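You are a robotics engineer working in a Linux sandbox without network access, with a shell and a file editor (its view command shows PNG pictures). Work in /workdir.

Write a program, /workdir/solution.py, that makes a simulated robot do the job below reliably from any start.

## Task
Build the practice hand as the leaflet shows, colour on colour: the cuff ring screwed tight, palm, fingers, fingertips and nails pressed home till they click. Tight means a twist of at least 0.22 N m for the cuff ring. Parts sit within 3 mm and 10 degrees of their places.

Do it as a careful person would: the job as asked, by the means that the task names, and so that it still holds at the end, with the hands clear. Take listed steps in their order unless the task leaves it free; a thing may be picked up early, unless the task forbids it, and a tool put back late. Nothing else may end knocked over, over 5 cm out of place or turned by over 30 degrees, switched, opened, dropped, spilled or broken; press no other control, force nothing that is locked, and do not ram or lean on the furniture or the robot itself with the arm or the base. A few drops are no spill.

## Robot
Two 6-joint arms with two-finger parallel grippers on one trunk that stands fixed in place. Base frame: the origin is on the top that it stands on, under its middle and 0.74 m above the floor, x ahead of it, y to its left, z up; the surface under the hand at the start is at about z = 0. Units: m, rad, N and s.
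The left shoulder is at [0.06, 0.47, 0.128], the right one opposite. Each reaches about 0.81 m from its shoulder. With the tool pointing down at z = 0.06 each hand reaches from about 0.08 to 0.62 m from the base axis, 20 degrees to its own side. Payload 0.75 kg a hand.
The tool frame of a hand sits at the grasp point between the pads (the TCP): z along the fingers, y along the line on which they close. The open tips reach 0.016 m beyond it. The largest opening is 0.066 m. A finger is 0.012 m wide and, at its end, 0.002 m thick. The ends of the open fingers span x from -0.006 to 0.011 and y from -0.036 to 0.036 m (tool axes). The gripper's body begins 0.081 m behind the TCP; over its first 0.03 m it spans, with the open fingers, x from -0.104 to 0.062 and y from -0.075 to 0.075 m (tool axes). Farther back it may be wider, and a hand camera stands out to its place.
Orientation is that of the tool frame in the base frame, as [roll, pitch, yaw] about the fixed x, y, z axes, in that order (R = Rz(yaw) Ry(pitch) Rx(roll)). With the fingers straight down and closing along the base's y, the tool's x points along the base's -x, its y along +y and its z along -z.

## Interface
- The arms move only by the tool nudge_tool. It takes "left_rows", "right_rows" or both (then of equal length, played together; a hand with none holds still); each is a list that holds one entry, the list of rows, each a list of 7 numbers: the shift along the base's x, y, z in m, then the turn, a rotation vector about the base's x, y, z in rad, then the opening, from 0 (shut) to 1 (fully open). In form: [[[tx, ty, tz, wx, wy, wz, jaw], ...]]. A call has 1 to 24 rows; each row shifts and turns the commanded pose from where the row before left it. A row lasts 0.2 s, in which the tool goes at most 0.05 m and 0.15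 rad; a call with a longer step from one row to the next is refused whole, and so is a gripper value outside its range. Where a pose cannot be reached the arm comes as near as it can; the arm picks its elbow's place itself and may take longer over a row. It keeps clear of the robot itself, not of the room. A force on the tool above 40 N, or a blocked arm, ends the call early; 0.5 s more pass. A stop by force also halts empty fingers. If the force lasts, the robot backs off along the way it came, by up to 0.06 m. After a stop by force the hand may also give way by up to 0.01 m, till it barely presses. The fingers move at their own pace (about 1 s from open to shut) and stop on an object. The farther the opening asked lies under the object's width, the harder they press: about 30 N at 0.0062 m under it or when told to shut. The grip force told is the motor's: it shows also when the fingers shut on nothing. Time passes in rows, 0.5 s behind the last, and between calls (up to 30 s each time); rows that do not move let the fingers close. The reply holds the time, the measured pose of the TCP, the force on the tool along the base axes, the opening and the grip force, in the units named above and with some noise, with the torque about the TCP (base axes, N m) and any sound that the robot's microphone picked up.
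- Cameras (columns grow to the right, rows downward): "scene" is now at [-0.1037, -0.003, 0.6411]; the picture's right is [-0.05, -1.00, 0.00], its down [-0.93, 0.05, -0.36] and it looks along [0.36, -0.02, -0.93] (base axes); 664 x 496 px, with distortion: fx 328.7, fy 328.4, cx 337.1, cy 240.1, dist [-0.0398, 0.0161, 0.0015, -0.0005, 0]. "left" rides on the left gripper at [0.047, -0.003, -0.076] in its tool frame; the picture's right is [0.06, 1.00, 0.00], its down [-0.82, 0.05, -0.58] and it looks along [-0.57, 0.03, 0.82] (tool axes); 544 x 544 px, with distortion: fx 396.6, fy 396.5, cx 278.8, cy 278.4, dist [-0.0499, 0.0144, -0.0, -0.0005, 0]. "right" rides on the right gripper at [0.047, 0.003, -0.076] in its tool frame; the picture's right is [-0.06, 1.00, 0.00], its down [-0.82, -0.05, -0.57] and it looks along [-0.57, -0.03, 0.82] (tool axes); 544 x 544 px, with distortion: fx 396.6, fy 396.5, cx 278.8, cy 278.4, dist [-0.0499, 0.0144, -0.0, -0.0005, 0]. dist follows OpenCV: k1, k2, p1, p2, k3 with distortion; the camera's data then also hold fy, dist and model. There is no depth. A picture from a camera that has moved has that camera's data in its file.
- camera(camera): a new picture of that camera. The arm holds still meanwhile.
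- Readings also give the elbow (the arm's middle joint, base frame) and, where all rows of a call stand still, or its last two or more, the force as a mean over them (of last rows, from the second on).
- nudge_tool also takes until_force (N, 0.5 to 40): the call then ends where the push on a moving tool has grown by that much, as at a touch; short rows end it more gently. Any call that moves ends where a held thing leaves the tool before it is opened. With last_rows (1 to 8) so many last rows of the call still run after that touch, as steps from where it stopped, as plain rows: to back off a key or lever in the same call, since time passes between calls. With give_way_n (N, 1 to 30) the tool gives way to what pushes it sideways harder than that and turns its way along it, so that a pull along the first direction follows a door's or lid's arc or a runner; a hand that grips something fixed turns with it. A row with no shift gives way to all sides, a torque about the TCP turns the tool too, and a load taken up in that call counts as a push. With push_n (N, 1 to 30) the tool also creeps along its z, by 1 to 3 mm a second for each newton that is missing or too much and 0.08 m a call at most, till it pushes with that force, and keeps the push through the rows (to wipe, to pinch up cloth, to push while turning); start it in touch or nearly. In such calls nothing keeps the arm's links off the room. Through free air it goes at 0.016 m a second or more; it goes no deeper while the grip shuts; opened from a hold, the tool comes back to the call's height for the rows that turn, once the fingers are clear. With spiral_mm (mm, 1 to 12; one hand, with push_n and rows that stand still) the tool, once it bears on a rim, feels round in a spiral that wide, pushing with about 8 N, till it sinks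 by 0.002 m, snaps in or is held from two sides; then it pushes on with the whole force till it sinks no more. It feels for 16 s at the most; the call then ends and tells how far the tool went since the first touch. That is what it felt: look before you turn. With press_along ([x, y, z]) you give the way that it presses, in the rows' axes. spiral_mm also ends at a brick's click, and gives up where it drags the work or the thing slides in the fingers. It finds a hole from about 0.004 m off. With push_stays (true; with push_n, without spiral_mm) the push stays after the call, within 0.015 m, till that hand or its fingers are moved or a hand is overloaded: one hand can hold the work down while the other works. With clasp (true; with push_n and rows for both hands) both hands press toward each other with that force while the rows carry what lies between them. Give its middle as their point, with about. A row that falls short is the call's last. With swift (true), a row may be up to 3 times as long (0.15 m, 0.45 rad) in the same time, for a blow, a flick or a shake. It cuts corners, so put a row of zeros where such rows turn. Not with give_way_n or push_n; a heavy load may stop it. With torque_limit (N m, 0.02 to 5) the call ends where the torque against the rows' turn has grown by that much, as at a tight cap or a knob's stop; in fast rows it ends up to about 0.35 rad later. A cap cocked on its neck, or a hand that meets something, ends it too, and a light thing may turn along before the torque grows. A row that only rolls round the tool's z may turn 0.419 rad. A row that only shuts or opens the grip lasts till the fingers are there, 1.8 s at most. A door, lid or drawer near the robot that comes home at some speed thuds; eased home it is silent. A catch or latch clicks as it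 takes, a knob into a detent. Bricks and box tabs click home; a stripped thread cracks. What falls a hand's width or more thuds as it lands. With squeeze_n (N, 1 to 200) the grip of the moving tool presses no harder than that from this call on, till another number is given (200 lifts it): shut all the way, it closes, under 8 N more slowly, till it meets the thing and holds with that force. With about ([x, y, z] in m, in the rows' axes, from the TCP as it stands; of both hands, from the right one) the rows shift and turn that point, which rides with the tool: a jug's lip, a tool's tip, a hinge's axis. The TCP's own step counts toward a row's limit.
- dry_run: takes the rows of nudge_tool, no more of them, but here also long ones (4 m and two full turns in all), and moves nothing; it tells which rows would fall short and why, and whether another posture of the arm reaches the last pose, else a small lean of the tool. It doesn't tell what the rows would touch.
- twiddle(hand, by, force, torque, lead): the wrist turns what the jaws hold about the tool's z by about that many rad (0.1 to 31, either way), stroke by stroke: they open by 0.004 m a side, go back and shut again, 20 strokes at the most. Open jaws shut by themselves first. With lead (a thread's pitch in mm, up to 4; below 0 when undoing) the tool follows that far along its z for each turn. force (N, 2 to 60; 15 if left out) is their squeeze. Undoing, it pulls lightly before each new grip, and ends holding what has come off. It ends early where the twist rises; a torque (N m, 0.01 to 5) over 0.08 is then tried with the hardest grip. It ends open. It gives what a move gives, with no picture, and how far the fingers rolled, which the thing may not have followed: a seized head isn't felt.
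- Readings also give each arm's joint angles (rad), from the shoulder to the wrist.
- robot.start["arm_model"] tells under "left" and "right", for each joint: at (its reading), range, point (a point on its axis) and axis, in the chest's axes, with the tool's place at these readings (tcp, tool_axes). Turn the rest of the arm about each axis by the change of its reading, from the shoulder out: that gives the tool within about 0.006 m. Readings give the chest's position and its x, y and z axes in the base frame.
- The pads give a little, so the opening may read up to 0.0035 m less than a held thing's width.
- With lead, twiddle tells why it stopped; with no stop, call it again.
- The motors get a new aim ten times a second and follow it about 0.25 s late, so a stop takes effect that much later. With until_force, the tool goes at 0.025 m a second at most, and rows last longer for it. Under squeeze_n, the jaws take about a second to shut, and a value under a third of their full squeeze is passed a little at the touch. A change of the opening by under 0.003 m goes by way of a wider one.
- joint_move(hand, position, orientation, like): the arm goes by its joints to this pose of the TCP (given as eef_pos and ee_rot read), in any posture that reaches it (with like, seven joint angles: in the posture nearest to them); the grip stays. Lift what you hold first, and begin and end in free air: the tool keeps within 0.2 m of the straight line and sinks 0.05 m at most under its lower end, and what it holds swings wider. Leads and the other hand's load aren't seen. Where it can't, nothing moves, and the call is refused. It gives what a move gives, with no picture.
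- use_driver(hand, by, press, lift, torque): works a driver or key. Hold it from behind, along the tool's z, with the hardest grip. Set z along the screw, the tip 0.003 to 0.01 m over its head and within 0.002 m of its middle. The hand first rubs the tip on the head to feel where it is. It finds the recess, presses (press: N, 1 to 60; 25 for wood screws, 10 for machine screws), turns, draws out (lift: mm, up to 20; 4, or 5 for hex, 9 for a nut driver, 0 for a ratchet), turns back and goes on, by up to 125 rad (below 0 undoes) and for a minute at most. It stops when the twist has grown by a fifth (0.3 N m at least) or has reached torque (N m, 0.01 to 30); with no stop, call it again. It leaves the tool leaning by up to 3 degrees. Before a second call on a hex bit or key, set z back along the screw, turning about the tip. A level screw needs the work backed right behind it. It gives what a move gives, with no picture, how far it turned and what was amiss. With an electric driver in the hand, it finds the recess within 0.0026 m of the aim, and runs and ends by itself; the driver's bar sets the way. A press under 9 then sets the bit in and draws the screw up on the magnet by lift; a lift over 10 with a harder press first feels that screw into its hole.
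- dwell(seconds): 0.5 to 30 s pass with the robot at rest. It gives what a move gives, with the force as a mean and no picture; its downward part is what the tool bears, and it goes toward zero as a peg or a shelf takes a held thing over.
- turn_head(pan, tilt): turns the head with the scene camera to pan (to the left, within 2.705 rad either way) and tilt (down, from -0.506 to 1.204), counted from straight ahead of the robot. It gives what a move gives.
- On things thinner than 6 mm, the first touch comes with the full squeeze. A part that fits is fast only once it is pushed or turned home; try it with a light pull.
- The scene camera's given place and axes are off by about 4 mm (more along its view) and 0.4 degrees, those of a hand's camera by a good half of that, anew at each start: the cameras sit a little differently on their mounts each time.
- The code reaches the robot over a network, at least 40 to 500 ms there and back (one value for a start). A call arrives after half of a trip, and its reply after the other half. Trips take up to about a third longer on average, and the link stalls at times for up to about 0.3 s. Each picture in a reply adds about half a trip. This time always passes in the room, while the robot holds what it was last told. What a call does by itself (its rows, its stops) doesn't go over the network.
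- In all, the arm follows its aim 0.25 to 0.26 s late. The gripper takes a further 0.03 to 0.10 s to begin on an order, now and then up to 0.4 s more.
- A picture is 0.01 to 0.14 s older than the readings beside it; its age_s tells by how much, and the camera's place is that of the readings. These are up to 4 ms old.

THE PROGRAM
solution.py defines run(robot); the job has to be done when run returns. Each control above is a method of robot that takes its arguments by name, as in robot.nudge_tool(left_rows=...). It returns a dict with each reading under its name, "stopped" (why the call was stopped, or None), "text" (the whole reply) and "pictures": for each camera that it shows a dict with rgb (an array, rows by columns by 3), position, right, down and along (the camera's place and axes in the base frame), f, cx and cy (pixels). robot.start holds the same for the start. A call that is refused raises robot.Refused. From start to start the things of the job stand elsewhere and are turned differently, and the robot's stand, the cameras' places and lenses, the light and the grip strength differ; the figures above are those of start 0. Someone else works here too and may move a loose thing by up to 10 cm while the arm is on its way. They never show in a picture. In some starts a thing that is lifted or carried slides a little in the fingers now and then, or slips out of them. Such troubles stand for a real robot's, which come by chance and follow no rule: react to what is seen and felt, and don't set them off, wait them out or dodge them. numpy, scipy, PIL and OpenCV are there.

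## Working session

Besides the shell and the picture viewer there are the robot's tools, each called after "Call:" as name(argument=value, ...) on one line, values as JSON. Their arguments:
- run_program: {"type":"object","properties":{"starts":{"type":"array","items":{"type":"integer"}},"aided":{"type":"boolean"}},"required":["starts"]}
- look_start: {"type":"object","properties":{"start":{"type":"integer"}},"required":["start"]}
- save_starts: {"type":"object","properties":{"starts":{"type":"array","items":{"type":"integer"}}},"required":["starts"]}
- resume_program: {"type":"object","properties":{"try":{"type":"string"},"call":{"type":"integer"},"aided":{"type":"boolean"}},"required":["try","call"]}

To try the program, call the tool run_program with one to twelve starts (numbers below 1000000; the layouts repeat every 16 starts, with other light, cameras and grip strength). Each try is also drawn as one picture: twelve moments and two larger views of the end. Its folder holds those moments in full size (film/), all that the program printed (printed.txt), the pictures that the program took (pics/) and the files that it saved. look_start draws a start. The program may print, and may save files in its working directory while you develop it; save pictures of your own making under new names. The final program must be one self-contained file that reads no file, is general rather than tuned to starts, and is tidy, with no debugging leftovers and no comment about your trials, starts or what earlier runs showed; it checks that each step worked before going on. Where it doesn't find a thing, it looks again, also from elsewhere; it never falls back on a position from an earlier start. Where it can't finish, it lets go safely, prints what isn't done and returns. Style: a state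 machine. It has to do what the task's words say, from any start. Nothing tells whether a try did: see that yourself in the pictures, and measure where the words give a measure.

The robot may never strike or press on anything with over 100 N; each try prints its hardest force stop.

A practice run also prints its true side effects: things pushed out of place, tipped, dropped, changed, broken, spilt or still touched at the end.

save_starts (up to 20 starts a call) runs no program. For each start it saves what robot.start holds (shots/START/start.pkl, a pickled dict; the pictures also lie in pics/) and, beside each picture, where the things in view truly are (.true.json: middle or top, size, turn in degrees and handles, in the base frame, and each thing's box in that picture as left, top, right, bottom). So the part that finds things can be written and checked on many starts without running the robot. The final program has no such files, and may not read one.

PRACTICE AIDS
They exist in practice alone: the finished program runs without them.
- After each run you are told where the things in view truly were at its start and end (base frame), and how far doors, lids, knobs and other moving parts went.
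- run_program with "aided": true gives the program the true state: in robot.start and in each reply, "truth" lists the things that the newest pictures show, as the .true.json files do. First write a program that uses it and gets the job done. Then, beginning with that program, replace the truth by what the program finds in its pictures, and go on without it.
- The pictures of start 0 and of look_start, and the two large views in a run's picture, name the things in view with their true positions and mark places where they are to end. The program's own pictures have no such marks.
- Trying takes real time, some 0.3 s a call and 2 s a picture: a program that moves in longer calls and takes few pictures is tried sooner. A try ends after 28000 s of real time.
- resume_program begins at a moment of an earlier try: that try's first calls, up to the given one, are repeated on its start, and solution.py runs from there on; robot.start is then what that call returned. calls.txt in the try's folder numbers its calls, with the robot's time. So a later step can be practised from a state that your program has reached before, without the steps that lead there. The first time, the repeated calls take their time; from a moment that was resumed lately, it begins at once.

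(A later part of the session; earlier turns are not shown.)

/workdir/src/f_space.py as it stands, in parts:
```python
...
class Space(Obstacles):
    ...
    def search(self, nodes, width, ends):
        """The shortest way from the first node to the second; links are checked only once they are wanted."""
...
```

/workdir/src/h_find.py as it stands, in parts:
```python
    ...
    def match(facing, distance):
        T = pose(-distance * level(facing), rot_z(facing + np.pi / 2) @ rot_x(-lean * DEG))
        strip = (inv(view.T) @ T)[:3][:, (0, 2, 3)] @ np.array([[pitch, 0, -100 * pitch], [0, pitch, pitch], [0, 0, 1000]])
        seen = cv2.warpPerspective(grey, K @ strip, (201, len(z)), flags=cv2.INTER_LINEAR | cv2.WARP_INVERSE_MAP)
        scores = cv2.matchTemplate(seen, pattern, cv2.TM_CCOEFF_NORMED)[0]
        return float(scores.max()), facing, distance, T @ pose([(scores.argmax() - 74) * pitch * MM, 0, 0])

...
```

```bash
cd /workdir; cat src/h_find.py src/j_survey.py
```

```text
# ---------------------------------------------------------------- finding things

# The leaflet's dark prints: middle and half sizes (mm, from the middle of its lower edge), and darkness.
PRINTS = [(107, 46, 34, 34, 1.0), (-154, 217, 46, 21, 0.9), (-102, 50, 14, 30, 0.6), (-101, 19, 17, 8, 1.0),
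          (-88, 287, 115, 10, 0.55), (50, 198, 38, 13, 0.5), (50, 231, 19, 11, 0.6), (-52, 193, 28, 9, 0.45),
          (-52, 226, 11, 14, 0.5), (152, 234, 14, 14, 0.5), (154, 195, 17, 8, 0.45)]


def find_leaflet(view):
    """The leaflet's pose, and how well its prints match there."""
    wide, high, lean = DIM["leaflet"]
    pitch = 8
    x, z = np.meshgrid(np.arange(-26, 27) * pitch, np.arange(pitch, high, pitch))
    dark = sum(d * ramp(1 - np.hypot((x - x0) / a, (z - z0) / b), pitch / b) for x0, z0, a, b, d in PRINTS)
    pattern = cv2.GaussianBlur(-dark.astype(np.float32), (0, 0), 0.8)
    K = np.array([[view.f[0], 0, view.centre[0]], [0, view.f[1], view.centre[1]], [0, 0, 1]])
    grey = view.rgb.mean(-1) + 20
    grey = grey / cv2.morphologyEx(grey, cv2.MORPH_CLOSE, np.ones((41, 41), np.uint8))
    grey = cv2.undistort(cv2.GaussianBlur(grey - 1, (0, 0), 2), K, view.dist)

    def match(facing, distance):
        T = pose(-distance * level(facing), rot_z(facing + np.pi / 2) @ rot_x(-lean * DEG))
        strip = (inv(view.T) @ T)[:3][:, (0, 2, 3)] @ np.array([[pitch, 0, -100 * pitch], [0, pitch, pitch], [0, 0, 1000]])
        seen = cv2.warpPerspective(grey, K @ strip, (201, len(z)), flags=cv2.INTER_LINEAR | cv2.WARP_INVERSE_MAP)
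        scores = cv2.matchTemplate(seen, pattern, cv2.TM_CCOEFF_NORMED)[0]
        return float(scores.max()), facing, distance, T @ pose([(scores.argmax() - 74) * pitch * MM, 0, 0])

    best = max((match(a, d) for a in np.arange(0, 360, 4) * DEG for d in np.arange(0.0, 0.7, 0.012)), key=lambda m: m[0])
    best = max((match(best[1] + a, best[2] + d) for a in np.arange(-4, 5) * DEG for d in np.arange(-6, 7) * 0.003),
               key=lambda m: m[0])
    return best[3], best[0]


CELL = 0.002
GROUND = np.stack(np.meshgrid(np.arange(-0.12, 0.62, CELL), np.arange(-0.62, 0.62, CELL), indexing="ij"), -1)


def from_above(view, image, z):
    points = np.concatenate([GROUND, np.full(GROUND.shape[:2] + (1,), z)], -1)
    uv = view.project(points.reshape(-1, 3)).reshape(GROUND.shape).astype(np.float32)
    return cv2.remap(image.astype(np.float32), uv, None, cv2.INTER_LINEAR)


def find_slabs(view, world):
    """The poses of the base and of the two boards: dark shapes on the pale table, clear of the robot's feet."""
    dark = 2 * from_above(view, view.mask(DARK), 0.011) - 1
    for T, _, radius in furniture(world)[2:]:
        dark[norm(GROUND - T[:2, 3]) < 0.88 * radius] = -0.2
    patch = np.stack(np.meshgrid(*[np.arange(-78, 79) * CELL] * 2, indexing="ij"), -1)
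    found = []
    for half, radius in [(np.array(DIM["board"][:2]) * MM / 2, 0)] * 2 + [(np.zeros(2), DIM["base"][0] * MM)]:
        def gap_to(points, turn):
            return outside(*np.moveaxis(np.abs(points @ rot_z(turn)[:2, :2]) - half, -1, 0)) - radius

        best = (-9,)
        for turn in np.arange(0, 180, 180 if radius else 4) * DEG:
            d = gap_to(patch, turn)
            inside, around = (d < 0) & (d > -0.03), (d > 0.002) & (d < 0.014)
            pattern = (inside / inside.sum() - around / around.sum()).astype(np.float32)
            scores = cv2.filter2D(dark, -1, pattern, borderType=cv2.BORDER_CONSTANT) / 2
            at = np.unravel_index(scores.argmax(), scores.shape)
            best = max(best, (scores[at], turn, at))
        score, turn, at = best
        dark[gap_to(GROUND - GROUND[at], turn) < 0.002] = -1
        found.append((pose([*GROUND[at], 0], rot_z(turn)), score))
    return found


def tell_boards(view, poses):
    """The poses of the nail board and the finger board; the first is the one that has a side without pegs."""
    specks = cv2.morphologyEx(view.rgb.min(-1), cv2.MORPH_TOPHAT, np.ones((11, 11), np.uint8))
    specks = cv2.dilate(specks, np.ones((5, 5), np.uint8))
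    pitch, row = DIM["finger board"]
    pegs = np.array([(k * pitch, row, 14) for k in range(-2, 3)]) * MM

    def dotted(T):
        u, v = np.clip(view.project(carry(T, pegs)), 0, view.size - 1).round().astype(int).T
        return np.median(specks[v, u])

    options = [(a @ pose(turn=rot_z(turn)), b) for a, b in (poses, poses[::-1]) for turn in (0, np.pi)]
    return min(options, key=lambda option: dotted(option[0]))


Blob = namedtuple("Blob", "pixels size length point")


def painted(view, things):
    """Where these things cover the picture."""
    return Drawing(view, things).ranks > 0 if things else np.zeros(view.size[::-1], bool)


def find_blobs(view, known):
    """Colourful patches on the table that no known thing explains: with their sizes in metres."""
    _, strength, light = traits(view.rgb)
    thin = cv2.morphologyEx(light, cv2.MORPH_BLACKHAT, np.ones((9, 9), np.uint8)) > 0.25
    mask = (view.mask(SKIN) > 0.5) | (strength > np.where(thin, 0.16, 0.28)) & (light > 0.06)
    explained = cv2.dilate(painted(view, known).astype(np.uint8), np.ones((5, 5), np.uint8))
    mask = cv2.morphologyEx((mask & (explained == 0)).astype(np.uint8), cv2.MORPH_OPEN, np.ones((2, 2), np.uint8))
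    count, labels, stats, middles = cv2.connectedComponentsWithStats(mask)
    blobs = []
    for k in np.nonzero(stats[1:, 4] >= 12)[0] + 1:
        point = view.on_plane(middles[k], 0.02)[0]
        grain = carry(inv(view.T), point)[2] / view.f[0]
        size = np.sqrt(stats[k, 4]) * grain
        if 0.008 < size < 0.12 and -0.1 < point[0] < 0.58 and abs(point[1]) < 0.52:
            blob = (labels == k).astype(np.uint8)
            around = cv2.dilate(blob, np.ones((13, 13), np.uint8)) > cv2.dilate(blob, np.ones((5, 5), np.uint8))
            if np.percentile(strength[around], 65) < 0.55 * np.median(strength[blob > 0]):
                pixels = np.argwhere(blob)[:, ::-1].astype(np.int32)
                blobs.append(Blob(pixels, size, 2 * cv2.minEnclosingCircle(pixels)[1] * grain, point))
    return blobs


Guess = namedtuple("Guess", "score name T evidence")
SPINS = np.arange(8) * 45 * DEG
SMALLEST = dict(wrist=0.027, ring=0.009, palm=0.045, finger=0.012, tip=0.012, nail=0.008)    # of a part's blob


@lru_cache(None)
def rests_of(name):
    """The turns in which a part can rest, by kind of rest; those of one kind look nearly alike."""
    shape, kind = shape_of(name), kind_of(name)
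    facets = ConvexHull(shape.points).equations

    def lying(side):
        way = level(side)
        reach = -(facets[:, :3] @ shape.middle + facets[:, 3]) / np.maximum(facets[:, :3] @ way, 1e-6)
        up = -facets[reach.argmin(), :3]
        across = np.cross(up, UP) / norm(np.cross(up, UP))
        return np.array([np.cross(across, up), across, up])

    headings = rot_z(np.arange(0, 360, 15) * DEG)
    if kind == "ring":
        return [[np.eye(3)]]
    if kind == "base":
        return [list(rot_z(SPINS))]
    if kind in ("palm", "nail"):
        flat = [[turn @ lying(side)] for side in (-np.pi / 2, np.pi / 2) for turn in headings]
        return flat + [[turn] for turn in headings if kind == "palm"]
    rolls = [lying(side) for side in SPINS]
    return [list(rot_z(SPINS))] + [[turn @ roll for roll in rolls] for turn in headings]


def ground_under(world, point):
    """The height of the board, of the base's plate or of the table."""
    for name in ("nail board", "finger board", "base"):
        if name in world.things:
            block = world[name].shape.blocks[0]
            x, y = np.abs(carry(inv(world[name].place), point)[:2]) - block[3:5] + block[6]
            if outside(x, y) < block[6]:
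                return 2 * block[5]
    return 0.0


def resting(world, view, shape, turn, pixel):
    """The pose in which a part so turned rests with its middle behind this pixel."""
    high = -((shape.points - shape.middle) @ turn[2]).min()
    ground = ground_under(world, view.on_plane(pixel, high + DIM["board"][2] * MM)[0])
    return pose(view.on_plane(pixel, high + ground)[0] - turn @ shape.middle, turn)


def overlap(view, bodies, body):
    """How well the body's colours cover the same in the picture, and stop at its outline."""
    drawing = Drawing(view, bodies)
    owner, stuff = drawing.body[drawing.ranks], drawing.stuff[drawing.ranks]
    own = owner == bodies.index(body)
    near = (cv2.dilate(own.astype(np.uint8), np.ones((25, 25), np.uint8)) > 0) & (own | (stuff != SKIN)) & (stuff != JAW)
    shares = []
    for kinds in ((SKIN,), (RED, YELLOW, GREEN, BLUE, PURPLE), (GOLD,)):
        drawn = {kind: (own & (stuff == kind))[near] for kind in kinds}
        pairs = [(is_kind, view.mask(kind)[near]) for kind, is_kind in drawn.items() if is_kind.any()]
        if pairs:
            shares.append(sum(seen[is_kind].sum() for is_kind, seen in pairs)
                          / sum(np.maximum(is_kind, seen).sum() for is_kind, seen in pairs))
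    return np.mean(shares) if shares else 0.0


def try_poses(view, around, name, poses, shape=None):
    """Fits a part to the picture from each of these poses."""
    guesses = []
    for T in poses:
        upright = tilt_of(T) < 0.2
        thing = Body(shape or shape_of(name), T)
        spread = [0.008, 0.008, 0.0015] + ([1 * DEG, 1 * DEG, 20 * DEG] if upright else [12 * DEG] * 3)
        fit(view, around + [thing], [view.carrier, thing], covariance([1e-6] * 6 + spread), (9, 6, 4, 3, 2, 2))
        score = thing.match * (thing.seen > 15)
        guesses.append(Guess(score + 0.3 * overlap(view, around + [thing], thing), name, thing.T,
                             (thing.match - 0.35) * thing.seen))
    return guesses


def recognise(world, view, around, blob, names):
    """Which of the named parts the blob is and how it rests, or None."""
    pixel, rough = blob.pixels.mean(0), []
    area = np.zeros(view.size[::-1], np.uint8)
    area[tuple(blob.pixels.T[::-1])] = 1
    area = cv2.dilate(area, np.ones((7, 7), np.uint8)) > 0
    for name in names:
        shape, (colour, _, kind) = shape_of(name), name.rpartition(" ")
        length = (shape.high - shape.low).max()
        mark = PAINT[colour] if colour else GOLD if kind == "ring" else SKIN
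        if blob.size < SMALLEST[kind] or blob.size > 1.7 * length or view.mask(mark)[area].sum() < 8:
            continue
        reach = int(25 + 0.5 * abs(length - blob.length) * np.sqrt(len(blob.pixels)) / blob.size)
        for turns in rests_of(name):
            thing = Body(shape, resting(world, view, shape, turns[0], pixel))
            shift, score = slide(view, around + [thing], [thing], min(reach, 100))
            rough.append((score, name, [resting(world, view, shape, turn, pixel + shift) for turn in turns]))
    rough.sort(key=lambda entry: -entry[0])
    tried = [entry for k, entry in enumerate(rough) if k < 3 or k < 60 and len(entry[2]) > 1 and tilt_of(entry[2][0]) < 0.2]
    guesses = [guess for score, name, poses in tried if score > 0.5 * rough[0][0]
               for guess in try_poses(view, around, name, poses)]
    return max(guesses, key=lambda guess: guess.score, default=None)


def respin(world, view, thing):
    """The thing's pose if the picture shows it turned about its own axis, else None."""
    middle = pose(thing.shape.middle * (1, 1, 0))
    poses = thing.place @ middle @ pose(turn=rot_z(SPINS)) @ inv(middle)
    guesses = try_poses(view, world.backdrop(view, [thing]), thing.name, poses, thing.shape)
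    as_thought = [guess.evidence for guess in guesses if norm(gap(guess.T, thing.place)[3:]) < 12 * DEG]
    best = max(guesses, key=lambda guess: guess.evidence)
    return best.T if best.evidence > max(as_thought + [10]) + 3 else None


def recheck(world, view, thing, spread):
    """Looks at a loose part whose spin may be mistaken. Whether it shows, and whether the spin was right."""
    shows, turned = world.look(view, [thing]), None
    if thing.kind in ("base", "wrist", "finger", "tip") and world.riders(thing) == [thing] and not isinstance(thing.on, Thing):
        turned = respin(world, view, thing)
    if turned is None or norm(carry(turned, thing.shape.middle) - thing.middle) > 0.01:
        return shows, True
    spin = heading((inv(thing.place) @ turned)[:3, 0])
    middle = pose(thing.shape.middle * (1, 1, 0))
    world.put(thing.name, thing.T @ middle @ pose(turn=rot_z(spin)) @ inv(middle), spread, thing.on)
    return world.look(view, [thing]), False
# ---------------------------------------------------------------- surveying the table

SURE = 0.75             # the score from which a part counts as recognised
ROUGHLY = np.array([0.011, 0.011, 0.0002, 0.15 * DEG, 0.15 * DEG, 3 * DEG])
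IN_SLOT = np.array([0.0003, 0.0003, 0.0002, 1.5 * DEG, 1 * DEG, 2 * DEG])


def laid(T, z):
    """T stood upright at this height."""
    return pose([T[0, 3], T[1, 3], z], rot_z(heading(T[:3, 0])))


def resting_spread(T):
    return STANDING if tilt_of(T) < 0.2 else LYING


class Survey:
    """The scene camera shows where something stands; a hand's camera then tells what it is."""

    def __init__(self, world):
        self.world, self.glances = world, []

    def missing(self, but=()):
        return [name for name in PARTS if name not in self.world.things and kind_of(name) not in but]

    def glance(self, point, distance, shun=(), **options):
        """A close look, from another side than the last looks at that spot."""
        before = [bearing for spot, bearing in self.glances if norm(spot - point) < 0.025][-2:]
        view = look_at(self.world, point, distance, shun=[*before, *shun], **options)
        self.glances.append((point, heading(view.T[:3, 2])))
        return view

    def overview(self):
        """The scene camera's picture, with the arms out of its way."""
        for arm in sorted(self.world.arms, key=lambda arm: -abs(arm.T[1, 3])):
            park(self.world, arm)
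        return self.world.head.picture()

    def run(self, doubted=()):
        """Things may be moved meanwhile, so it goes on till a new overview shows nothing new."""
        if self.world.table is None:
            self.lay_out()
        for again in range(4):
            scene = self.overview()
            if self.check(scene, () if again else doubted) and not self.missing():
                break
            self.find_nails()
            self.follow_up(lambda: self.blobs(scene))
            if again == 2:
                self.sweep()
        self.blobs(scene)

    def lay_out(self):
        """Finds the boards, the leaflet and the base. Both arms then agree with the scene camera on the base."""
        world = self.world
        seen = self.place_boards(self.overview(), ROUGHLY)
        found = self.find_base(seen)
        scene = self.overview()
        if not found or norm(self.slabs(scene)["base"][:3, 3] - seen[:3, 3]) > 0.007:
            world.forget(world["base"])
            for arm in world.arms:
                arm.unlearn()
            raise Trouble("the base is not where the scene camera showed it")
        world.head.T = shifted(world.head.T, world["base"].place[:3, 3] - seen[:3, 3])
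        self.place_boards(scene, STANDING)
        slots = carry(world["nail board"].place, [slot_of(k)[:3, 3] for k in range(5)])
        self.follow_up(lambda: [blob for blob in self.blobs(scene) if blob.size > 0.04
                                or norm(slots - blob.point).min() > 0.03], ("nail",))
        self.align(scene)
        self.find_nails()

    def place_boards(self, scene, spread):
        T, score = find_leaflet(scene)
        if score > 0.5:
            self.world.put("leaflet", T, spread)
        slabs = self.slabs(scene)
        for name in ("nail board", "finger board"):
            self.world.put(name, slabs[name], spread)
        self.blobs(scene)
        return slabs["base"]

    def slabs(self, scene):
        first, second, base = (T for T, _ in find_slabs(scene, self.world))
        return dict(zip(("nail board", "finger board", "base"), (*tell_boards(scene, (first, second)), base)))

    def align(self, scene):
        """Corrects the scene camera by the things now known, and notes how far the table surely reaches."""
        world = self.world
        bodies = [Body(thing.shape, thing.place) for thing in world.things.values() if thing.name in PARTS + ["base"]]
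        fit(scene, bodies, [world.head], covariance([0.005] * 3 + [0.5 * DEG] * 3), (5, 4, 3, 2, 2))
        self.place_boards(scene, STANDING / 2)
        corners = [point for thing in world.things.values() for point in carry(thing.place, thing.shape.points)
                   if point[2] < 0.015] + [arm.shoulder + (0.1, 0, 0) for arm in world.arms]
        world.table = cv2.convexHull(np.array(corners, np.float32)[:, :2].copy())

    def check(self, scene, doubted):
        """Looks again at whatever does not seem to be where it was. True if nothing has moved."""
        world, slabs, calm = self.world, self.slabs(scene), True
        moved = [name for name, T in slabs.items() if norm(T[:3, 3] - world[name].place[:3, 3]) > 0.012]
        for name in set(moved) - {"base"}:
            world.put(name, slabs[name], ROUGHLY)
        self.blobs(scene)
        if ("base" in moved or world["base"] in doubted) and not self.confirm(world["base"]):
            if not self.find_base(pose(slabs["base"][:3, 3], world["base"].place[:3, :3])):
                raise Trouble("the base is not to be seen")
            return False
        things = list(world.things.values())
        drawing, colourful = Drawing(scene, things), traits(scene.rgb)[1] > 0.16
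        owner = np.where(np.isin(drawing.stuff, (WHITE, ANY)), -1, drawing.body)[drawing.ranks]
        for k, thing in enumerate(things):
            faded = (owner == k).sum() > 20 and colourful[owner == k].mean() < 0.4
            if thing.name in PARTS and thing in world.things.values() and (faded or thing in doubted):
                if not self.confirm(thing):
                    world.forget(thing)
                    calm = False
        return calm

    def confirm(self, thing):
        """Whether a close look shows the thing at about its place."""
        world = self.world
        for _ in range(3):
            view = self.glance(thing.middle, viewing_distance(thing), leave_out=world.riders(thing))
            world.belief.loosen(thing.chain()[-1], STANDING / 2)
            if recheck(world, view, thing, STANDING)[0] and thing.match > thing.least_match + 0.08:
                return True
        return False

    def find_base(self, T):
        world = self.world
        found = self.find_turn(world.put("base", T, ROUGHLY * (1, 1, 1, 1, 1, 4)), [[arm] for arm in world.arms], 0)
        world.base_home = world["base"].place[:3, 3]
        return found

    def find_turn(self, thing, arms=(), agreed=1):
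        """Looks at an upright thing from one side after another, till two looks agree on how it is turned."""
        world = self.world
        for chosen in [*arms] + [world.arms] * 4:
            try:
                view = self.glance(thing.middle, viewing_distance(thing), arms=chosen, leave_out=world.riders(thing))
            except Unreachable:
                continue
            world.belief.loosen(thing, STANDING * (0.2, 0.2, 0, 0, 0, 2))
            shows, as_thought = recheck(world, view, thing, STANDING)
            agreed = shows * (agreed * as_thought + 1)
            if agreed == 2:
                return True
        return False

    def blobs(self, view):
        """The colourful patches that nothing known explains. Until they are known they are kept clear of."""
        world = self.world
        blobs = find_blobs(view, [thing for thing in world.things.values() if thing.name in PARTS + ["leaflet"]])
        known = Obstacles([post(0, 0, 0.01, 0, 0.01)] + [block for thing in world.things.values() if thing.name in PARTS
                                                        for block in blocks_of(thing.shape, thing.place)])
        world.strangers = [post(*blob.point[:2], *((0.025, 0, 0.06) if blob.length < 0.075 else (0.07, 0, 0.115)))
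                           for blob in blobs if self.missing() or known.room(blob.point[None, None], 0, 0.05)[0] > 0.03]
        return blobs

    def follow_up(self, blobs_now, but=()):
        """Examines the blobs, the nearest first and each at most twice, till no part is missing."""
        examined = []
        while self.missing(but):
            def effort(blob):
                tries = sum(norm(point - blob.point) < 0.015 for point in examined)
                return tries + min(norm(blob.point - arm.T[:3, 3]) + 0.3 * is_parked(arm) for arm in self.world.arms)

            blob = min(blobs_now(), key=effort, default=None)
            if blob is None or effort(blob) >= 2:
                return
            examined.append(blob.point)
            try:
                self.examine(blob)
            except Unreachable:
                continue

    def examine(self, seen):
        world = self.world
        view = self.glance(seen.point + UP * 0.25 * max(seen.length - 0.05, 0), np.clip(2.2 * seen.length, 0.15, 0.24))
        world.look(view)
        around = world.backdrop(view)
        blobs = [blob for blob in find_blobs(view, [body for body in around if body.shape.stuff[0] != DARK])
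                 if norm(blob.point - seen.point) < 0.04 + blob.size]
        for blob in sorted(blobs, key=lambda blob: norm(blob.point - seen.point) - blob.size)[:2]:
            guess = recognise(world, view, around, blob, self.missing())
            if guess and guess.score > SURE and self.note(view, guess):
                return

    def note(self, view, guess):
        world, upright = self.world, tilt_of(guess.T) < 0.2
        T = laid(guess.T, ground_under(world, guess.T[:3, 3])) if upright else guess.T
        thing = world.put(guess.name, T, resting_spread(T))
        if not recheck(world, view, thing, resting_spread(T))[0]:
            world.forget(thing)
            return False
        if upright and thing.kind == "tip":
            self.find_turn(thing)
        return True

    def find_nails(self):
        """Looks which nail stands in each slot of the board."""
        world, board = self.world, self.world["nail board"]
        for k in [2, 1, 0, 3, 4] * 2:
            names = [name for name in self.missing() if kind_of(name) == "nail"]
            if not names or any(norm(nail.T[:3, 3] - slot_of(k)[:3, 3]) < 0.01 for nail in world.riders(board)):
                continue
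            point, along = carry(board.place @ slot_of(k), (0, 0, 0.015)), heading(board.place[:3, 0])
            view = self.glance(point, 0.15, shun=(along, along + np.pi))
            around, best = world.backdrop(view), (0.9 * SURE, None, None)
            for name in names:
                for T in slot_of(k) @ pose(turn=rot_z(np.array([0, np.pi]))):
                    nail = Body(shape_of(name, ("tab",)), board.place @ T)
                    shift, _ = slide(view, around + [nail], [nail], 60)
                    moved = shifted(nail.T, view.on_plane(view.project(point) + shift, point[2])[0] - point)
                    guess = try_poses(view, around, name, [moved], nail.shape)[0]
                    score = guess.score - (norm(guess.T[:3, 3] - nail.T[:3, 3]) / 0.04) ** 2
                    best = max(best, (score, name, T), key=lambda entry: entry[0])
            if best[1]:
                nail = world.put(best[1], best[2], IN_SLOT, board)
                world.belief.loosen(board, STANDING / 3)
                if not world.look(view, [nail]):
                    world.forget(nail)

    def sweep(self):
        """Searches with the hands' cameras where the scene camera does not see."""
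        world = self.world
        for y in (0.0, -0.16, -0.32, 0.16, 0.32):
            for x in (0.1, 0.24, 0.38):
                if not self.missing():
                    return
                try:
                    view = self.glance(np.array([x, y, 0.0]), 0.27)
                except Unreachable:
                    continue
                known = [body for body in world.backdrop(view) if body.shape.stuff[0] != DARK]
                blobs = [blob for blob in find_blobs(view, known) if norm(blob.point[:2] - (x, y)) < 0.14]
                self.follow_up(lambda: blobs)


def viewing_distance(thing):
    return np.clip(2.2 * (thing.shape.high - thing.shape.low).max(), 0.14, 0.22)
```

```bash
cd /workdir; ls; cat lg.py ov.py; cat ts.py | head -40; ls runs/031*/ | head -40; ls runs/031_start3/pics | head -5; ls runs/031_start3/pics | wc -l; df -h . | tail -1
```

```text
__pycache__
an.py
ba.pkl
dev.py
dim.json
dim0.py
leaflets.pkl
lg.py
lib0.py
lv.py
mont.py
old
ov.py
pics
rec.py
runs
shots
solution.py
src
start0
t.py
t2.py
tp.py
ts.py
v
"""lg.py RUN [from to] [-v]: a compact view of a log"""
import sys,re,glob
a=[x for x in sys.argv[1:] if x[0]!='-']; v='-v' in sys.argv; b='-b' in sys.argv
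lo,hi=(int(a[1]),int(a[2])) if len(a)>2 else (0,99999); n=0
for l in open(glob.glob(f'/workdir/runs/{a[0]}/log.txt')[0]):
    m=re.match(r'(?:#|  look |  recognise |  RESPIN |   \[|    (?:settle|lower|press|draw_out|roll) )(\d+)',l)
    if m: n=int(m.group(1))
    if not lo<=n<=hi: continue
    l=re.sub(r' ?stops so far: \d+, the hardest at \d+ N','',l.rstrip())
    if re.match(r'   \[\d+ \w+\]$',l): continue
    if not v:
        if re.match(r'#\d+ (CHOOSE|GRASP|CARRY|PUT|LET_GO|SURVEY)|  recognise|    roll|    settle|    screw|    press|.* is in place|   \[\d+ nudge_tool\] heard: snap$',l): continue
        if l.startswith('  look') and ('FAIL' not in l or b): continue
        if l.startswith('    run missing [] bad []'): continue
        if b and re.match(r'    (lower|draw_out|lift True|move_base)',l): continue
        if l.startswith('  look'): l=l.split(' d[')[0]
    print(re.sub(r'-0\.0\b|(?<=\d)\.0\b',lambda m:'0' if m.group(0)[0]=='-' else '',l).replace(', ',',').replace('; the commanded pose is now the measured one','')[:170])
"""ov.py RUN:n,n,n ... [-c cols] [-s size]: overlays of several runs in one sheet; a leading r shows the raw picture"""
from dev import *
from ts import pic
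a=sys.argv[1:]; opt=lambda k,d:int(a[a.index(k)+1]) if k in a else d
size=opt('-s',380); ims=[]
for x in a:
    if ':' not in x: continue
    run,ns=x.split(':')
    for n in ns.split(','):
        if n[0]=='r': ims.append(np.array(Image.fromarray(pic('runs/'+run,int(n[1:]),'')['rgb'][::-1,::-1,:3].copy()).resize((size,size),Image.LANCZOS)))
        else:
            F=[f for f in sorted(glob.glob(f'runs/{run}/o_*.jpg')) if int(f[-8:-4])>=int(n)]
            ims.append(np.array(Image.open(F[0]).resize((size,size),Image.LANCZOS)))
grid(ims,cols=opt('-c',5))
from dev import *
def pic(run,n,side):
    """picture taken by call n"""
    k=sum(l.split()[-1]=='camera' for l in open(run+'/calls.txt').read().split('\n')[:n])
    f=sorted(glob.glob(f'{run}/pics/*.png'),key=lambda f:int(os.path.basename(f).split('_')[0]))[2+k]; d=json.load(open(f[:-3]+'json')); d['rgb']=np.array(Image.open(f)); return d
if __name__=='__main__':
  out=[]
  for run in sorted(glob.glob('runs/02[68]_*'))[int(sys.argv[1])::2]:
    if not os.path.exists(run+'/world.pkl') or run.endswith('14'): continue
    w,_,tr=pickle.load(open(run+'/world.pkl','rb'))
    for l in open(run+'/log.txt'):
        m=re.match(r'  look (\d+) (\w) ok \|(\w+ (tip|finger))',l)
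        if not m or m[3] not in tr or tr[m[3]]['tilt']>10: continue
        v=scene_view(pic(run,int(m[1]),m[2])); name=m[3]; t=Body(shape_of(name),w[name].place)
        sh,sc=slide(v,[t],[t],70); p=carry(t.T,t.shape.middle); t.T=shifted(t.T,v.on_plane(v.project(p)+sh,p[2])[0]-p)
        fit(v,[t],[v.carrier,t],covariance([1e-6]*6+[.008,.008,.008,.05,.05,.05]),(9,6,4,3,2,2))
        if t.match<.55: continue
        middle=pose(t.shape.middle*(1,1,0)); rows=[]
        for T in t.T@middle@pose(turn=rot_z(SPINS))@inv(middle):
            b=Body(t.shape,T); fit(v,[b],[v.carrier,b],covariance([1e-6]*6+[.008,.008,.0015,DEG,DEG,20*DEG]),(9,6,4,3,2,2))
            rows.append((wrap(heading(b.T[:3,0])-tr[name]['yaw']*DEG)/DEG,b.match,b.seen,overlap(v,[b],b)))
        face=wrap(heading(v.T[:3,3]-p)-(tr[name]['yaw']-90)*DEG)/DEG
        out.append((run[5:],name,face,np.array(rows)))
  pickle.dump(out,open(f'v/spin{sys.argv[1]}.pkl','wb'))
runs/031_start0/:
calls.txt
cp_0072.pkl
cp_0087.pkl
cp_0114.pkl
cp_0153.pkl
cp_0176.pkl
cp_0199.pkl
cp_0227.pkl
cp_0254.pkl
cp_0291.pkl
cp_0315.pkl
cp_0366.pkl
cp_0395.pkl
cp_0426.pkl
cp_0459.pkl
cp_0676.pkl
cp_0686.pkl
cp_0694.pkl
cp_0701.pkl
cp_0709.pkl
cp_0717.pkl
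cp_0724.pkl
film
film.png
log.txt
o_0009.jpg
o_0012.jpg
o_0016.jpg
o_0018.jpg
o_0020.jpg
o_0022.jpg
o_0024.jpg
o_0026.jpg
o_0029.jpg
o_0032.jpg
o_0034.jpg
o_0037.jpg
o_0039.jpg
o_0041.jpg
000_left.json
000_left.png
000_right.json
000_right.png
000_scene.json
402
/dev/vda        252G  2.9G   79G   4% /
```

```bash
cd /workdir; python3 lg.py 031_start3 -b | cut -c1-170 | awk 'NR>0' | sed -n '60,200p'
```

```text
#903 APPROACH the purple nail r 2.6 L24 b0
the purple nail: the right arm finds no free way
#917 RECOVER the purple nail
    let_go no truth
#956 APPROACH the purple nail r 5.1 L24 b0
   [981 nudge_tool] heard: thud
the purple nail: the purple nail is not where it was
#984 RECOVER the purple nail
```

```bash
cd /workdir; python3 lg.py 031_start3 -b | cut -c1-150 | head -62; python3 lg.py 031_start3 700 780 -v | cut -c1-190 | head -50
```

```text
#0 READY finding the parts
  RESPIN 9 base [  -0.03   -0.02    0.03    0.08    0.01 -122.6 ]
    run missing [] bad [('blue finger',[-6.8,2.5,-0.7],1,0),('blue tip',[-7,1.9,-0.7],0,0),('red finger',[-5.5,4.9,-0.5],1,0)]
#76 TURN_BASE finding the parts
#92 APPROACH the wrist l 0.3 L12 b180
    let_go TRUE wrist [0,0,0,0] tilt 0
#124 APPROACH the ring r 11.5 L0 b70 ->(0.11,0.09)
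    let_go TRUE ring [45,173,-19,-85] tilt 0
#148 APPROACH the ring r 3.8 L0 b60
    let_go TRUE ring [0,0,4,175] tilt 0
#181 SCREW the ring
#204 SCREW the ring
#230 SCREW the ring
   [246 nudge_tool] stopped in row 7 (right hand): the torque grew by the amount asked; RESET
#256 APPROACH the palm r 0.6 L24 b0
    let_go TRUE palm [-1,1,0,0] tilt 0
#299 APPROACH the purple finger l 5.3 L60 b180
   [324 nudge_tool] heard: pop
    let_go no truth
#328 APPROACH the red finger l 0.8 L12 b180
    let_go TRUE red finger [-1,0,0,0] tilt 0
#360 APPROACH the green finger l 10.6 L66 b280
the green finger: the palm is not where it was
#377 RECOVER the green finger
    let_go TRUE green finger [-34,140,-162,-98] tilt 0
#391 APPROACH the blue finger l 1 L12 b180
    let_go TRUE blue finger [-1,0,0,0] tilt 0
#418 APPROACH the yellow finger l 1.1 L12 b160
    let_go TRUE yellow finger [-1,0,0,-1] tilt 0
#448 APPROACH the green finger l 0.7 L12 b180
    let_go TRUE green finger [-1,0,0,0] tilt 0
#480 APPROACH the purple tip l 6.2 L35 b230
the purple tip: the purple tip is not where it was
#483 RECOVER the purple tip
    run missing [] bad [('base',[-4.9,1.6,-6.3],1,0),('blue tip',[-7.2,0.1,-0.6],-1,0),('wrist',[-5,1.1,-6.2],1,0)]
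#516 APPROACH the purple tip l 2 L0 b0
    let_go no truth
#543 APPROACH the red tip l 1.8 L12 b180
the red tip: the left arm finds no free way
#558 RECOVER the red tip
    let_go TRUE red tip [175,233,-140,12] tilt 0
#570 APPROACH the blue tip l 1.4 L12 b170
    let_go TRUE blue tip [-1,-1,1,-1] tilt 0
#601 APPROACH the yellow tip l 1.4 L24 b180
    let_go TRUE yellow tip [-1,0,1,-1] tilt 0
#631 APPROACH the green tip l 1.2 L12 b180
    let_go TRUE green tip [-1,0,1,-1] tilt 0
#658 APPROACH the red tip r 3.8 L55 b30
    let_go TRUE red tip [-1,0,1,0] tilt 0
#691 APPROACH the blue nail r 9.2 L55 b270 ->(-0.10,-0.03)
    let_go TRUE blue nail [-167,15,-208,13] tilt 0
#746 APPROACH the blue nail r 0.5 L24 b0
the blue nail: the blue nail does not go in
#879 RECOVER the blue nail
   [881 nudge_tool] stopped in row 6 (right hand): the force on the tool passed its limit at 49 N (the readings are from after the stop); RESET
the blue nail: the right arm was stopped: stopped in row 6 (right hand): the force on the tool passed its limit at 49 N (the readings are from after t
#881 RECOVER the blue nail
   [886 nudge_tool] heard: thud
    run missing [] bad [('base',[-6.8,2.4,-6.3],1,0),('blue finger',[-7.6,3.1,-5.1],0,0),('blue tip',[-7.5,2.2,-0.8],1,0),('green finger',[-7.2,2.7,-4
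#903 APPROACH the purple nail r 2.6 L24 b0
the purple nail: the right arm finds no free way
#917 RECOVER the purple nail
  look 703 r ok |blue nail m0.54 n83 d[0.6,-0.2,0.1,-0.5,0,0]
  look 703 r ok |blue nail m0.55 n87 d[0.2,-0.1,0,-0.1,-0.1,0.2]
    lift True in hand [0.4,0.3,-2.3,-0.5,0.2,0.5] w12.9
#703 CARRY the blue nail r 9.2 L55 b270 ->(-0.10,-0.03)
  look 707 r ok |blue nail m0.46 n86 d[-0.2,0,-0.1,0,0,0]
  look 707 r ok |blue nail m0.46 n85 d[-0.1,0,0,0,0,0] |nail board m0.68 n257 d[2.8,-2.2,0,-0.2,0,0.2]
#707 PUT the blue nail
  look 709 r ok |blue nail m0.40 n84 d[-0.1,0,0,0,0.1,0.1]
  look 709 r ok |blue nail m0.39 n85 d[-0.1,0,0,0,0.1,0.1] |nail board m0.66 n265 d[0,0,0,0,0,0]
    settle 712 [0.3,-0.2,-0.7]
    lower 714 off [1.8,-0.4,6.6,-0.8,-0.2,0.3] F [-1,-2,11] w12.9
    press 716 off [1.7,-0.3,6.5,0,-1.4,-1.1] F [2,1,21] w12.9
    draw_out 717 off [0.8,-1.1,11.5,0,-1,-1.8] F [0,0,-4] w12.9
  look 719 r ok |blue nail m0.41 n86 d[-0.1,0,0,0,-0.1,0.1]
  look 719 r ok |blue nail m0.40 n86 d[0,0,0,0,0,0] |nail board m0.62 n242 d[0.1,0,0,0,0,0]
    settle 725 [0.6,-0.4,-0.3]
    lower 727 off [0.8,-0.4,6.9,-0.4,-0.3,-0.1] F [-3,-5,12] w12.9
    press 729 off [1.1,-0.6,6.8,0.1,-1,-0.7] F [3,0,18] w12.9
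    draw_out 730 off [-0.6,0.2,13.5,0.2,-0.3,-0.8] F [0,-1,-3] w12.9
  look 732 r ok |blue nail m0.43 n83 d[0,0,0,0,-0.2,0]
  look 732 r ok |blue nail m0.42 n84 d[0,0,0,0,0,0] |nail board m0.66 n259 d[0,0,0,0,0,0]
    settle 738 [-0.2,-0.5,-0.3]
    lower 740 off [1,1.6,-0.2,0.1,-0.1,0.2] F [-3,-1,5] w12.9
    press 741 off [1,1.5,-0.3,0.1,-0.3,0.1] F [0,0,10] w12.9
#741 LET_GO the blue nail
  look 746 r ok |blue nail m0.62 n90 d[0,0.6,-0.4,-0.4,0.4,-0.4]
    let_go TRUE blue nail [-167,15,-208,13] tilt 0
#746 CHOOSE the blue nail
#746 APPROACH the blue nail r 0.5 L24 b0
  look 749 r ok |blue nail m0.62 n114 d[-0.2,0.3,-0.2,0,-0.6,0.9]
  look 749 r ok |blue nail m0.64 n115 d[0,0.1,0,0,0,0.2]
#749 GRASP the blue nail
  look 751 r ok |blue nail m0.71 n123 d[0.3,0.1,0.2,0.1,0.1,0.1]
    settle 754 [0.6,0.1,0.4]
  look 758 r ok |blue nail m0.60 n101 d[1.3,-0.5,-0.5,-0.3,-2.8,0.9]
  look 758 r ok |blue nail m0.60 n96 d[0,0.1,0,0.1,-0.2,0.1]
    lift True in hand [0.8,-1.5,-0.6,2.7,0.2,-2.3] w2.5
#758 CARRY the blue nail r 0.5 L24 b0
  look 760 r ok |blue nail m0.54 n94 d[0,-0.1,0,-0.2,0.1,0.1]
  look 760 r ok |blue nail m0.52 n94 d[0,0,0,0,0,0.1] |blue tip m0.74 n182 d[-1,1.5,-0.2,0.1,0,0.4]
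#760 PUT the blue nail
  look 762 r ok |blue nail m0.55 n81 d[0,0,0,0,0,0.1]
  look 762 r ok |blue nail m0.56 n82 d[0,-0.1,0,-0.2,0,0.1] |blue tip m0.78 n162 d[-0.2,0.5,-0.4,0,0.1,-0.3]
    settle 766 [0.5,-0.1,-0.3]
    lower 768 off [0,-0.5,6.6,-0.2,-0.6,0] F [3,1,2] w2.5
    press 770 off [-2.6,-0.6,5.2,-0.5,-0.2,-0.2] F [2,2,4] w2.5
    draw_out 771 off [-3,0.3,14.2,-0.5,-0.1,-0.2] F [-3,-8,-4] w2.5
  look 773 r ok |blue nail m0.46 n91 d[0,-0.3,0,-0.3,-0.2,0.2]
  look 773 r ok |blue nail m0.48 n88 d[0,-0.1,0,-0.2,0,0.1] |blue tip m0.75 n152 d[0.2,0.4,-0.5,0,0,-0.1]
    settle 777 [0.1,-0.2,-0.2]
```

```bash
cd /workdir; cat > st.py <<'E'
"""st.py RUNGLOB: the offsets at each insertion attempt"""
import sys,re,glob
for f in sorted(glob.glob(f'/workdir/runs/{sys.argv[1]}*/log.txt')):
    L=open(f).read().split('\n'); cur=None; out=[]
    for l in L:
        m=re.match(r'#(\d+) CARRY the (.*?) ([lr]) [\d.]+ (L\S+ b\d+)( ->)?',l)
        if m: cur=None if m[5] or not re.search(sys.argv[2],m[2]) else [m[1],m[2],m[3],m[4]]; out+=[cur]*(cur is not None)
        if cur is None: continue
        m=re.match(r'    (lower|press) \d+ off \[(.*?)\]',l)
        if m: cur.append(m[1][0]+'('+','.join(m[2].split(', ')[:3])+')')
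        m=re.search(r'heard: (.*)',l)
        if m: cur.append(m[1].upper())
        if re.match(r'#\d+ (CHOOSE|RECOVER)',l): cur=None
    print(f.split('/')[-2])
    for o in out: print('  ',' '.join(o)[:330])
E
python3 st.py 031 'nail|tip|finger|palm'
```

```text
031_start0
   266 palm r L0 b0 l(0.4,1.5,13.3) SNAP l(-2.2,0.3,1.2) p(-2.2,0.3,1.2)
   329 purple finger l L55 b250 l(0.2,-1.2,8.0) l(0.2,-1.3,8.6) SNAP l(-0.0,-0.5,0.7) p(-0.0,-0.5,0.7)
   378 blue finger l L12 b170 SNAP l(-0.3,-0.3,0.6) p(-0.3,-0.3,0.6)
   407 green finger l L12 b170 SNAP l(-0.1,0.4,0.9) p(-0.1,0.4,0.9)
   440 yellow finger l L24 b340 SNAP l(-0.6,-0.3,0.3) p(-0.6,-0.3,0.3)
   472 red finger l L12 b40 l(-3.0,-1.5,9.3) l(-3.0,-0.5,9.2) l(-1.8,-1.3,10.1) l(-0.4,-0.7,13.4) l(-2.4,-0.3,11.9) l(-1.8,-0.3,2.9) p(-6.5,-0.4,2.6) POP l(0.6,-1.5,1.4) p(-4.6,-0.6,-0.4) l(0.2,0.0,1.1) p(-4.0,0.1,0.6) l(-1.9,-2.6,0.8) p(-6.3,-3.5,-0.2) l(-1.8,-4.6,0.9) p(-6.0,-3.1,-0.3) THUD
031_start10
031_start3
   270 palm r L24 b0 l(2.9,-0.7,13.2) SNAP l(0.1,0.0,0.8) p(0.1,0.0,0.8)
   313 purple finger l L60 b180 SNAP l(0.3,-0.3,0.5) p(0.3,-0.3,0.5) POP
   341 red finger l L12 b180 l(0.1,-0.7,4.4) SNAP p(0.6,-0.3,0.2)
   374 green finger l L66 b280
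   404 blue finger l L12 b180 SNAP l(-0.2,-0.3,0.5) p(-0.2,-0.3,0.5)
   432 yellow finger l L12 b160 SNAP l(0.2,-0.5,0.8) p(0.2,-0.5,0.8)
   461 green finger l L12 b180 SNAP l(0.5,-0.3,0.6) p(0.5,-0.3,0.6)
   529 purple tip l L0 b0 SNAP l(-0.5,-0.1,2.4) p(-0.5,-0.1,2.4)
   558 red tip l L12 b180
   583 blue tip l L12 b170 l(-0.3,-0.5,0.7) SNAP p(-0.1,-0.1,-0.3)
   613 yellow tip l L24 b180 SNAP l(-0.5,0.5,0.4) p(-0.5,0.5,0.4)
   643 green tip l L12 b180 SNAP l(0.0,0.4,1.1) p(0.0,0.4,1.1)
   672 red tip r L55 b30 SNAP l(0.5,0.3,0.7) p(0.5,0.3,0.7)
   758 blue nail r L24 b0 l(0.0,-0.5,6.6) p(-2.6,-0.6,5.2) l(1.3,-0.2,6.5) p(0.1,-1.4,5.6) l(0.3,-0.1,6.6) p(-1.4,-1.0,6.3) l(-0.0,-1.2,6.3) p(0.5,-1.9,5.4) l(0.6,0.1,6.2) p(-0.4,-0.0,6.0) l(2.9,0.1,6.6) p(2.6,-0.5,6.0) l(-1.3,-0.1,6.6) p(-3.5,-0.6,5.8) l(2.4,-0.5,7.3) p(0.6,-0.8,6.8) l(-1.5,0.6,6.3) p(-2.5,0.5,5.3) l(-1.3,-1.9,7.8
   917 purple nail r L24 b0
   968 purple nail r L24 b0 SNAP STOPS SO FAR: 1, THE HARDEST AT 49 N l(-1.0,-0.4,8.2) p(-1.0,-0.4,8.2) p(-1.0,-0.4,8.2) THUD STOPS SO FAR: 1, THE HARDEST AT 49 N
031_start5
   270 palm r L0 b0 SNAP l(-1.0,-0.4,0.8) p(-1.0,-0.4,0.8)
   303 purple finger l L24 b240 l(-1.9,1.3,12.8) l(-1.1,-0.7,12.9) l(-1.1,-0.6,13.1) l(-1.1,-2.2,13.2) l(-0.3,2.0,11.7) l(-0.7,0.1,13.0) l(-3.7,-0.7,12.6) l(0.4,-3.1,13.2) l(-3.2,1.4,12.6) l(-4.3,-2.9,12.3) l(0.5,2.8,11.9)
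   435 red finger l L12 b180 SNAP l(0.0,-0.1,0.1) p(0.0,-0.1,0.1)
   492 blue finger r L12 b0 l(0.2,0.1,7.4) SNAP l(-0.2,-0.2,0.7) p(-0.2,-0.2,0.7)
   527 yellow finger r L24 b330 SNAP l(0.0,-0.1,0.6) p(0.0,-0.1,0.6)
   559 purple finger l L24 b170 l(-1.2,-0.6,7.6) SNAP l(-0.1,0.3,0.4) p(-0.1,0.3,0.4)
   620 green finger l L12 b180 l(-1.9,-0.6,8.8) SNAP l(0.5,-0.1,0.3) p(0.5,-0.1,0.3)
   680 purple tip r L12 b0 SNAP l(0.1,-0.1,0.8) p(0.1,-0.1,0.8)
   709 blue tip r L35 b350 SNAP l(-0.0,0.0,0.4) p(-0.0,0.0,0.4)
   763 yellow tip l L12 b180 l(0.0,0.1,1.5) SNAP p(-0.0,0.1,-0.1)
   793 green tip l L12 b180 SNAP l(0.0,0.0,0.2) p(0.0,0.0,0.2)
   826 red tip r L55 b300 l(0.4,-0.3,8.2) l(2.2,-1.2,8.9) l(0.8,-0.1,8.6) l(2.6,-2.8,8.9) l(1.5,0.9,9.1) l(3.0,-1.4,9.0) l(-0.3,-1.5,8.9) l(3.0,-2.5,8.9) l(-0.9,1.2,8.6) l(0.2,-2.8,8.9) l(3.2,1.4,9.1)
   949 red tip r L24 b340 SNAP l(0.0,-0.0,-0.0) p(0.0,-0.0,-0.0)
   981 purple nail r L16 b0 l(0.3,-0.4,8.0) p(-1.9,-0.4,6.2)
031_start9
   274 palm r L0 b180 l(-0.9,-0.6,0.9) SNAP p(-0.8,-0.3,0.1)
   305 yellow finger r L60 b180
   331 yellow finger r L12 b180 SNAP l(0.4,-0.5,1.2) p(0.4,-0.5,1.2)
   357 purple finger r L24 b230
   386 purple finger r L12 b170 SNAP l(-0.0,-0.3,0.7) p(-0.0,-0.3,0.7)
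   437 blue finger l L12 b350 SNAP l(-0.5,-0.0,0.6) p(-0.5,-0.0,0.6)
   464 green finger l L12 b350 SNAP l(-0.5,-0.0,1.0) p(-0.5,-0.0,1.0)
   493 red finger l L12 b350 SNAP l(-0.2,0.3,0.7) p(-0.2,0.3,0.7)
   520 purple tip l L24 b90 l(0.1,0.1,0.8) SNAP p(-0.2,-0.2,0.1)
   565 blue tip l L50 b10 l(2.2,1.2,5.3) SNAP p(2.1,-0.6,-1.5)
   592 green tip l L12 b0 SNAP l(-0.7,0.0,0.7) p(-0.7,0.0,0.7)
   619 yellow tip l L24 b0 SNAP l(-0.4,0.3,0.5) p(-0.4,0.3,0.5)
   646 red tip l L24 b40 SNAP l(-0.2,0.4,0.3) p(-0.2,0.4,0.3)
   672 blue nail r L24 b180 SNAP l(-1.0,-1.1,0.1) p(-1.0,-1.1,0.1)
   699 yellow nail r L24 b180 l(0.4,-1.2,5.2) SNAP p(0.9,-1.7,1.0) p(0.9,-1.7,1.0)
   731 purple nail r L16 b180 l(-0.4,-0.5,2.2) SNAP p(0.3,-0.6,-1.5)
   760 green nail r L16 b180 l(-0.1,-0.5,5.2) p(0.7,-0.4,3.4) SNAP p(3.5,-1.3,0.4)
```

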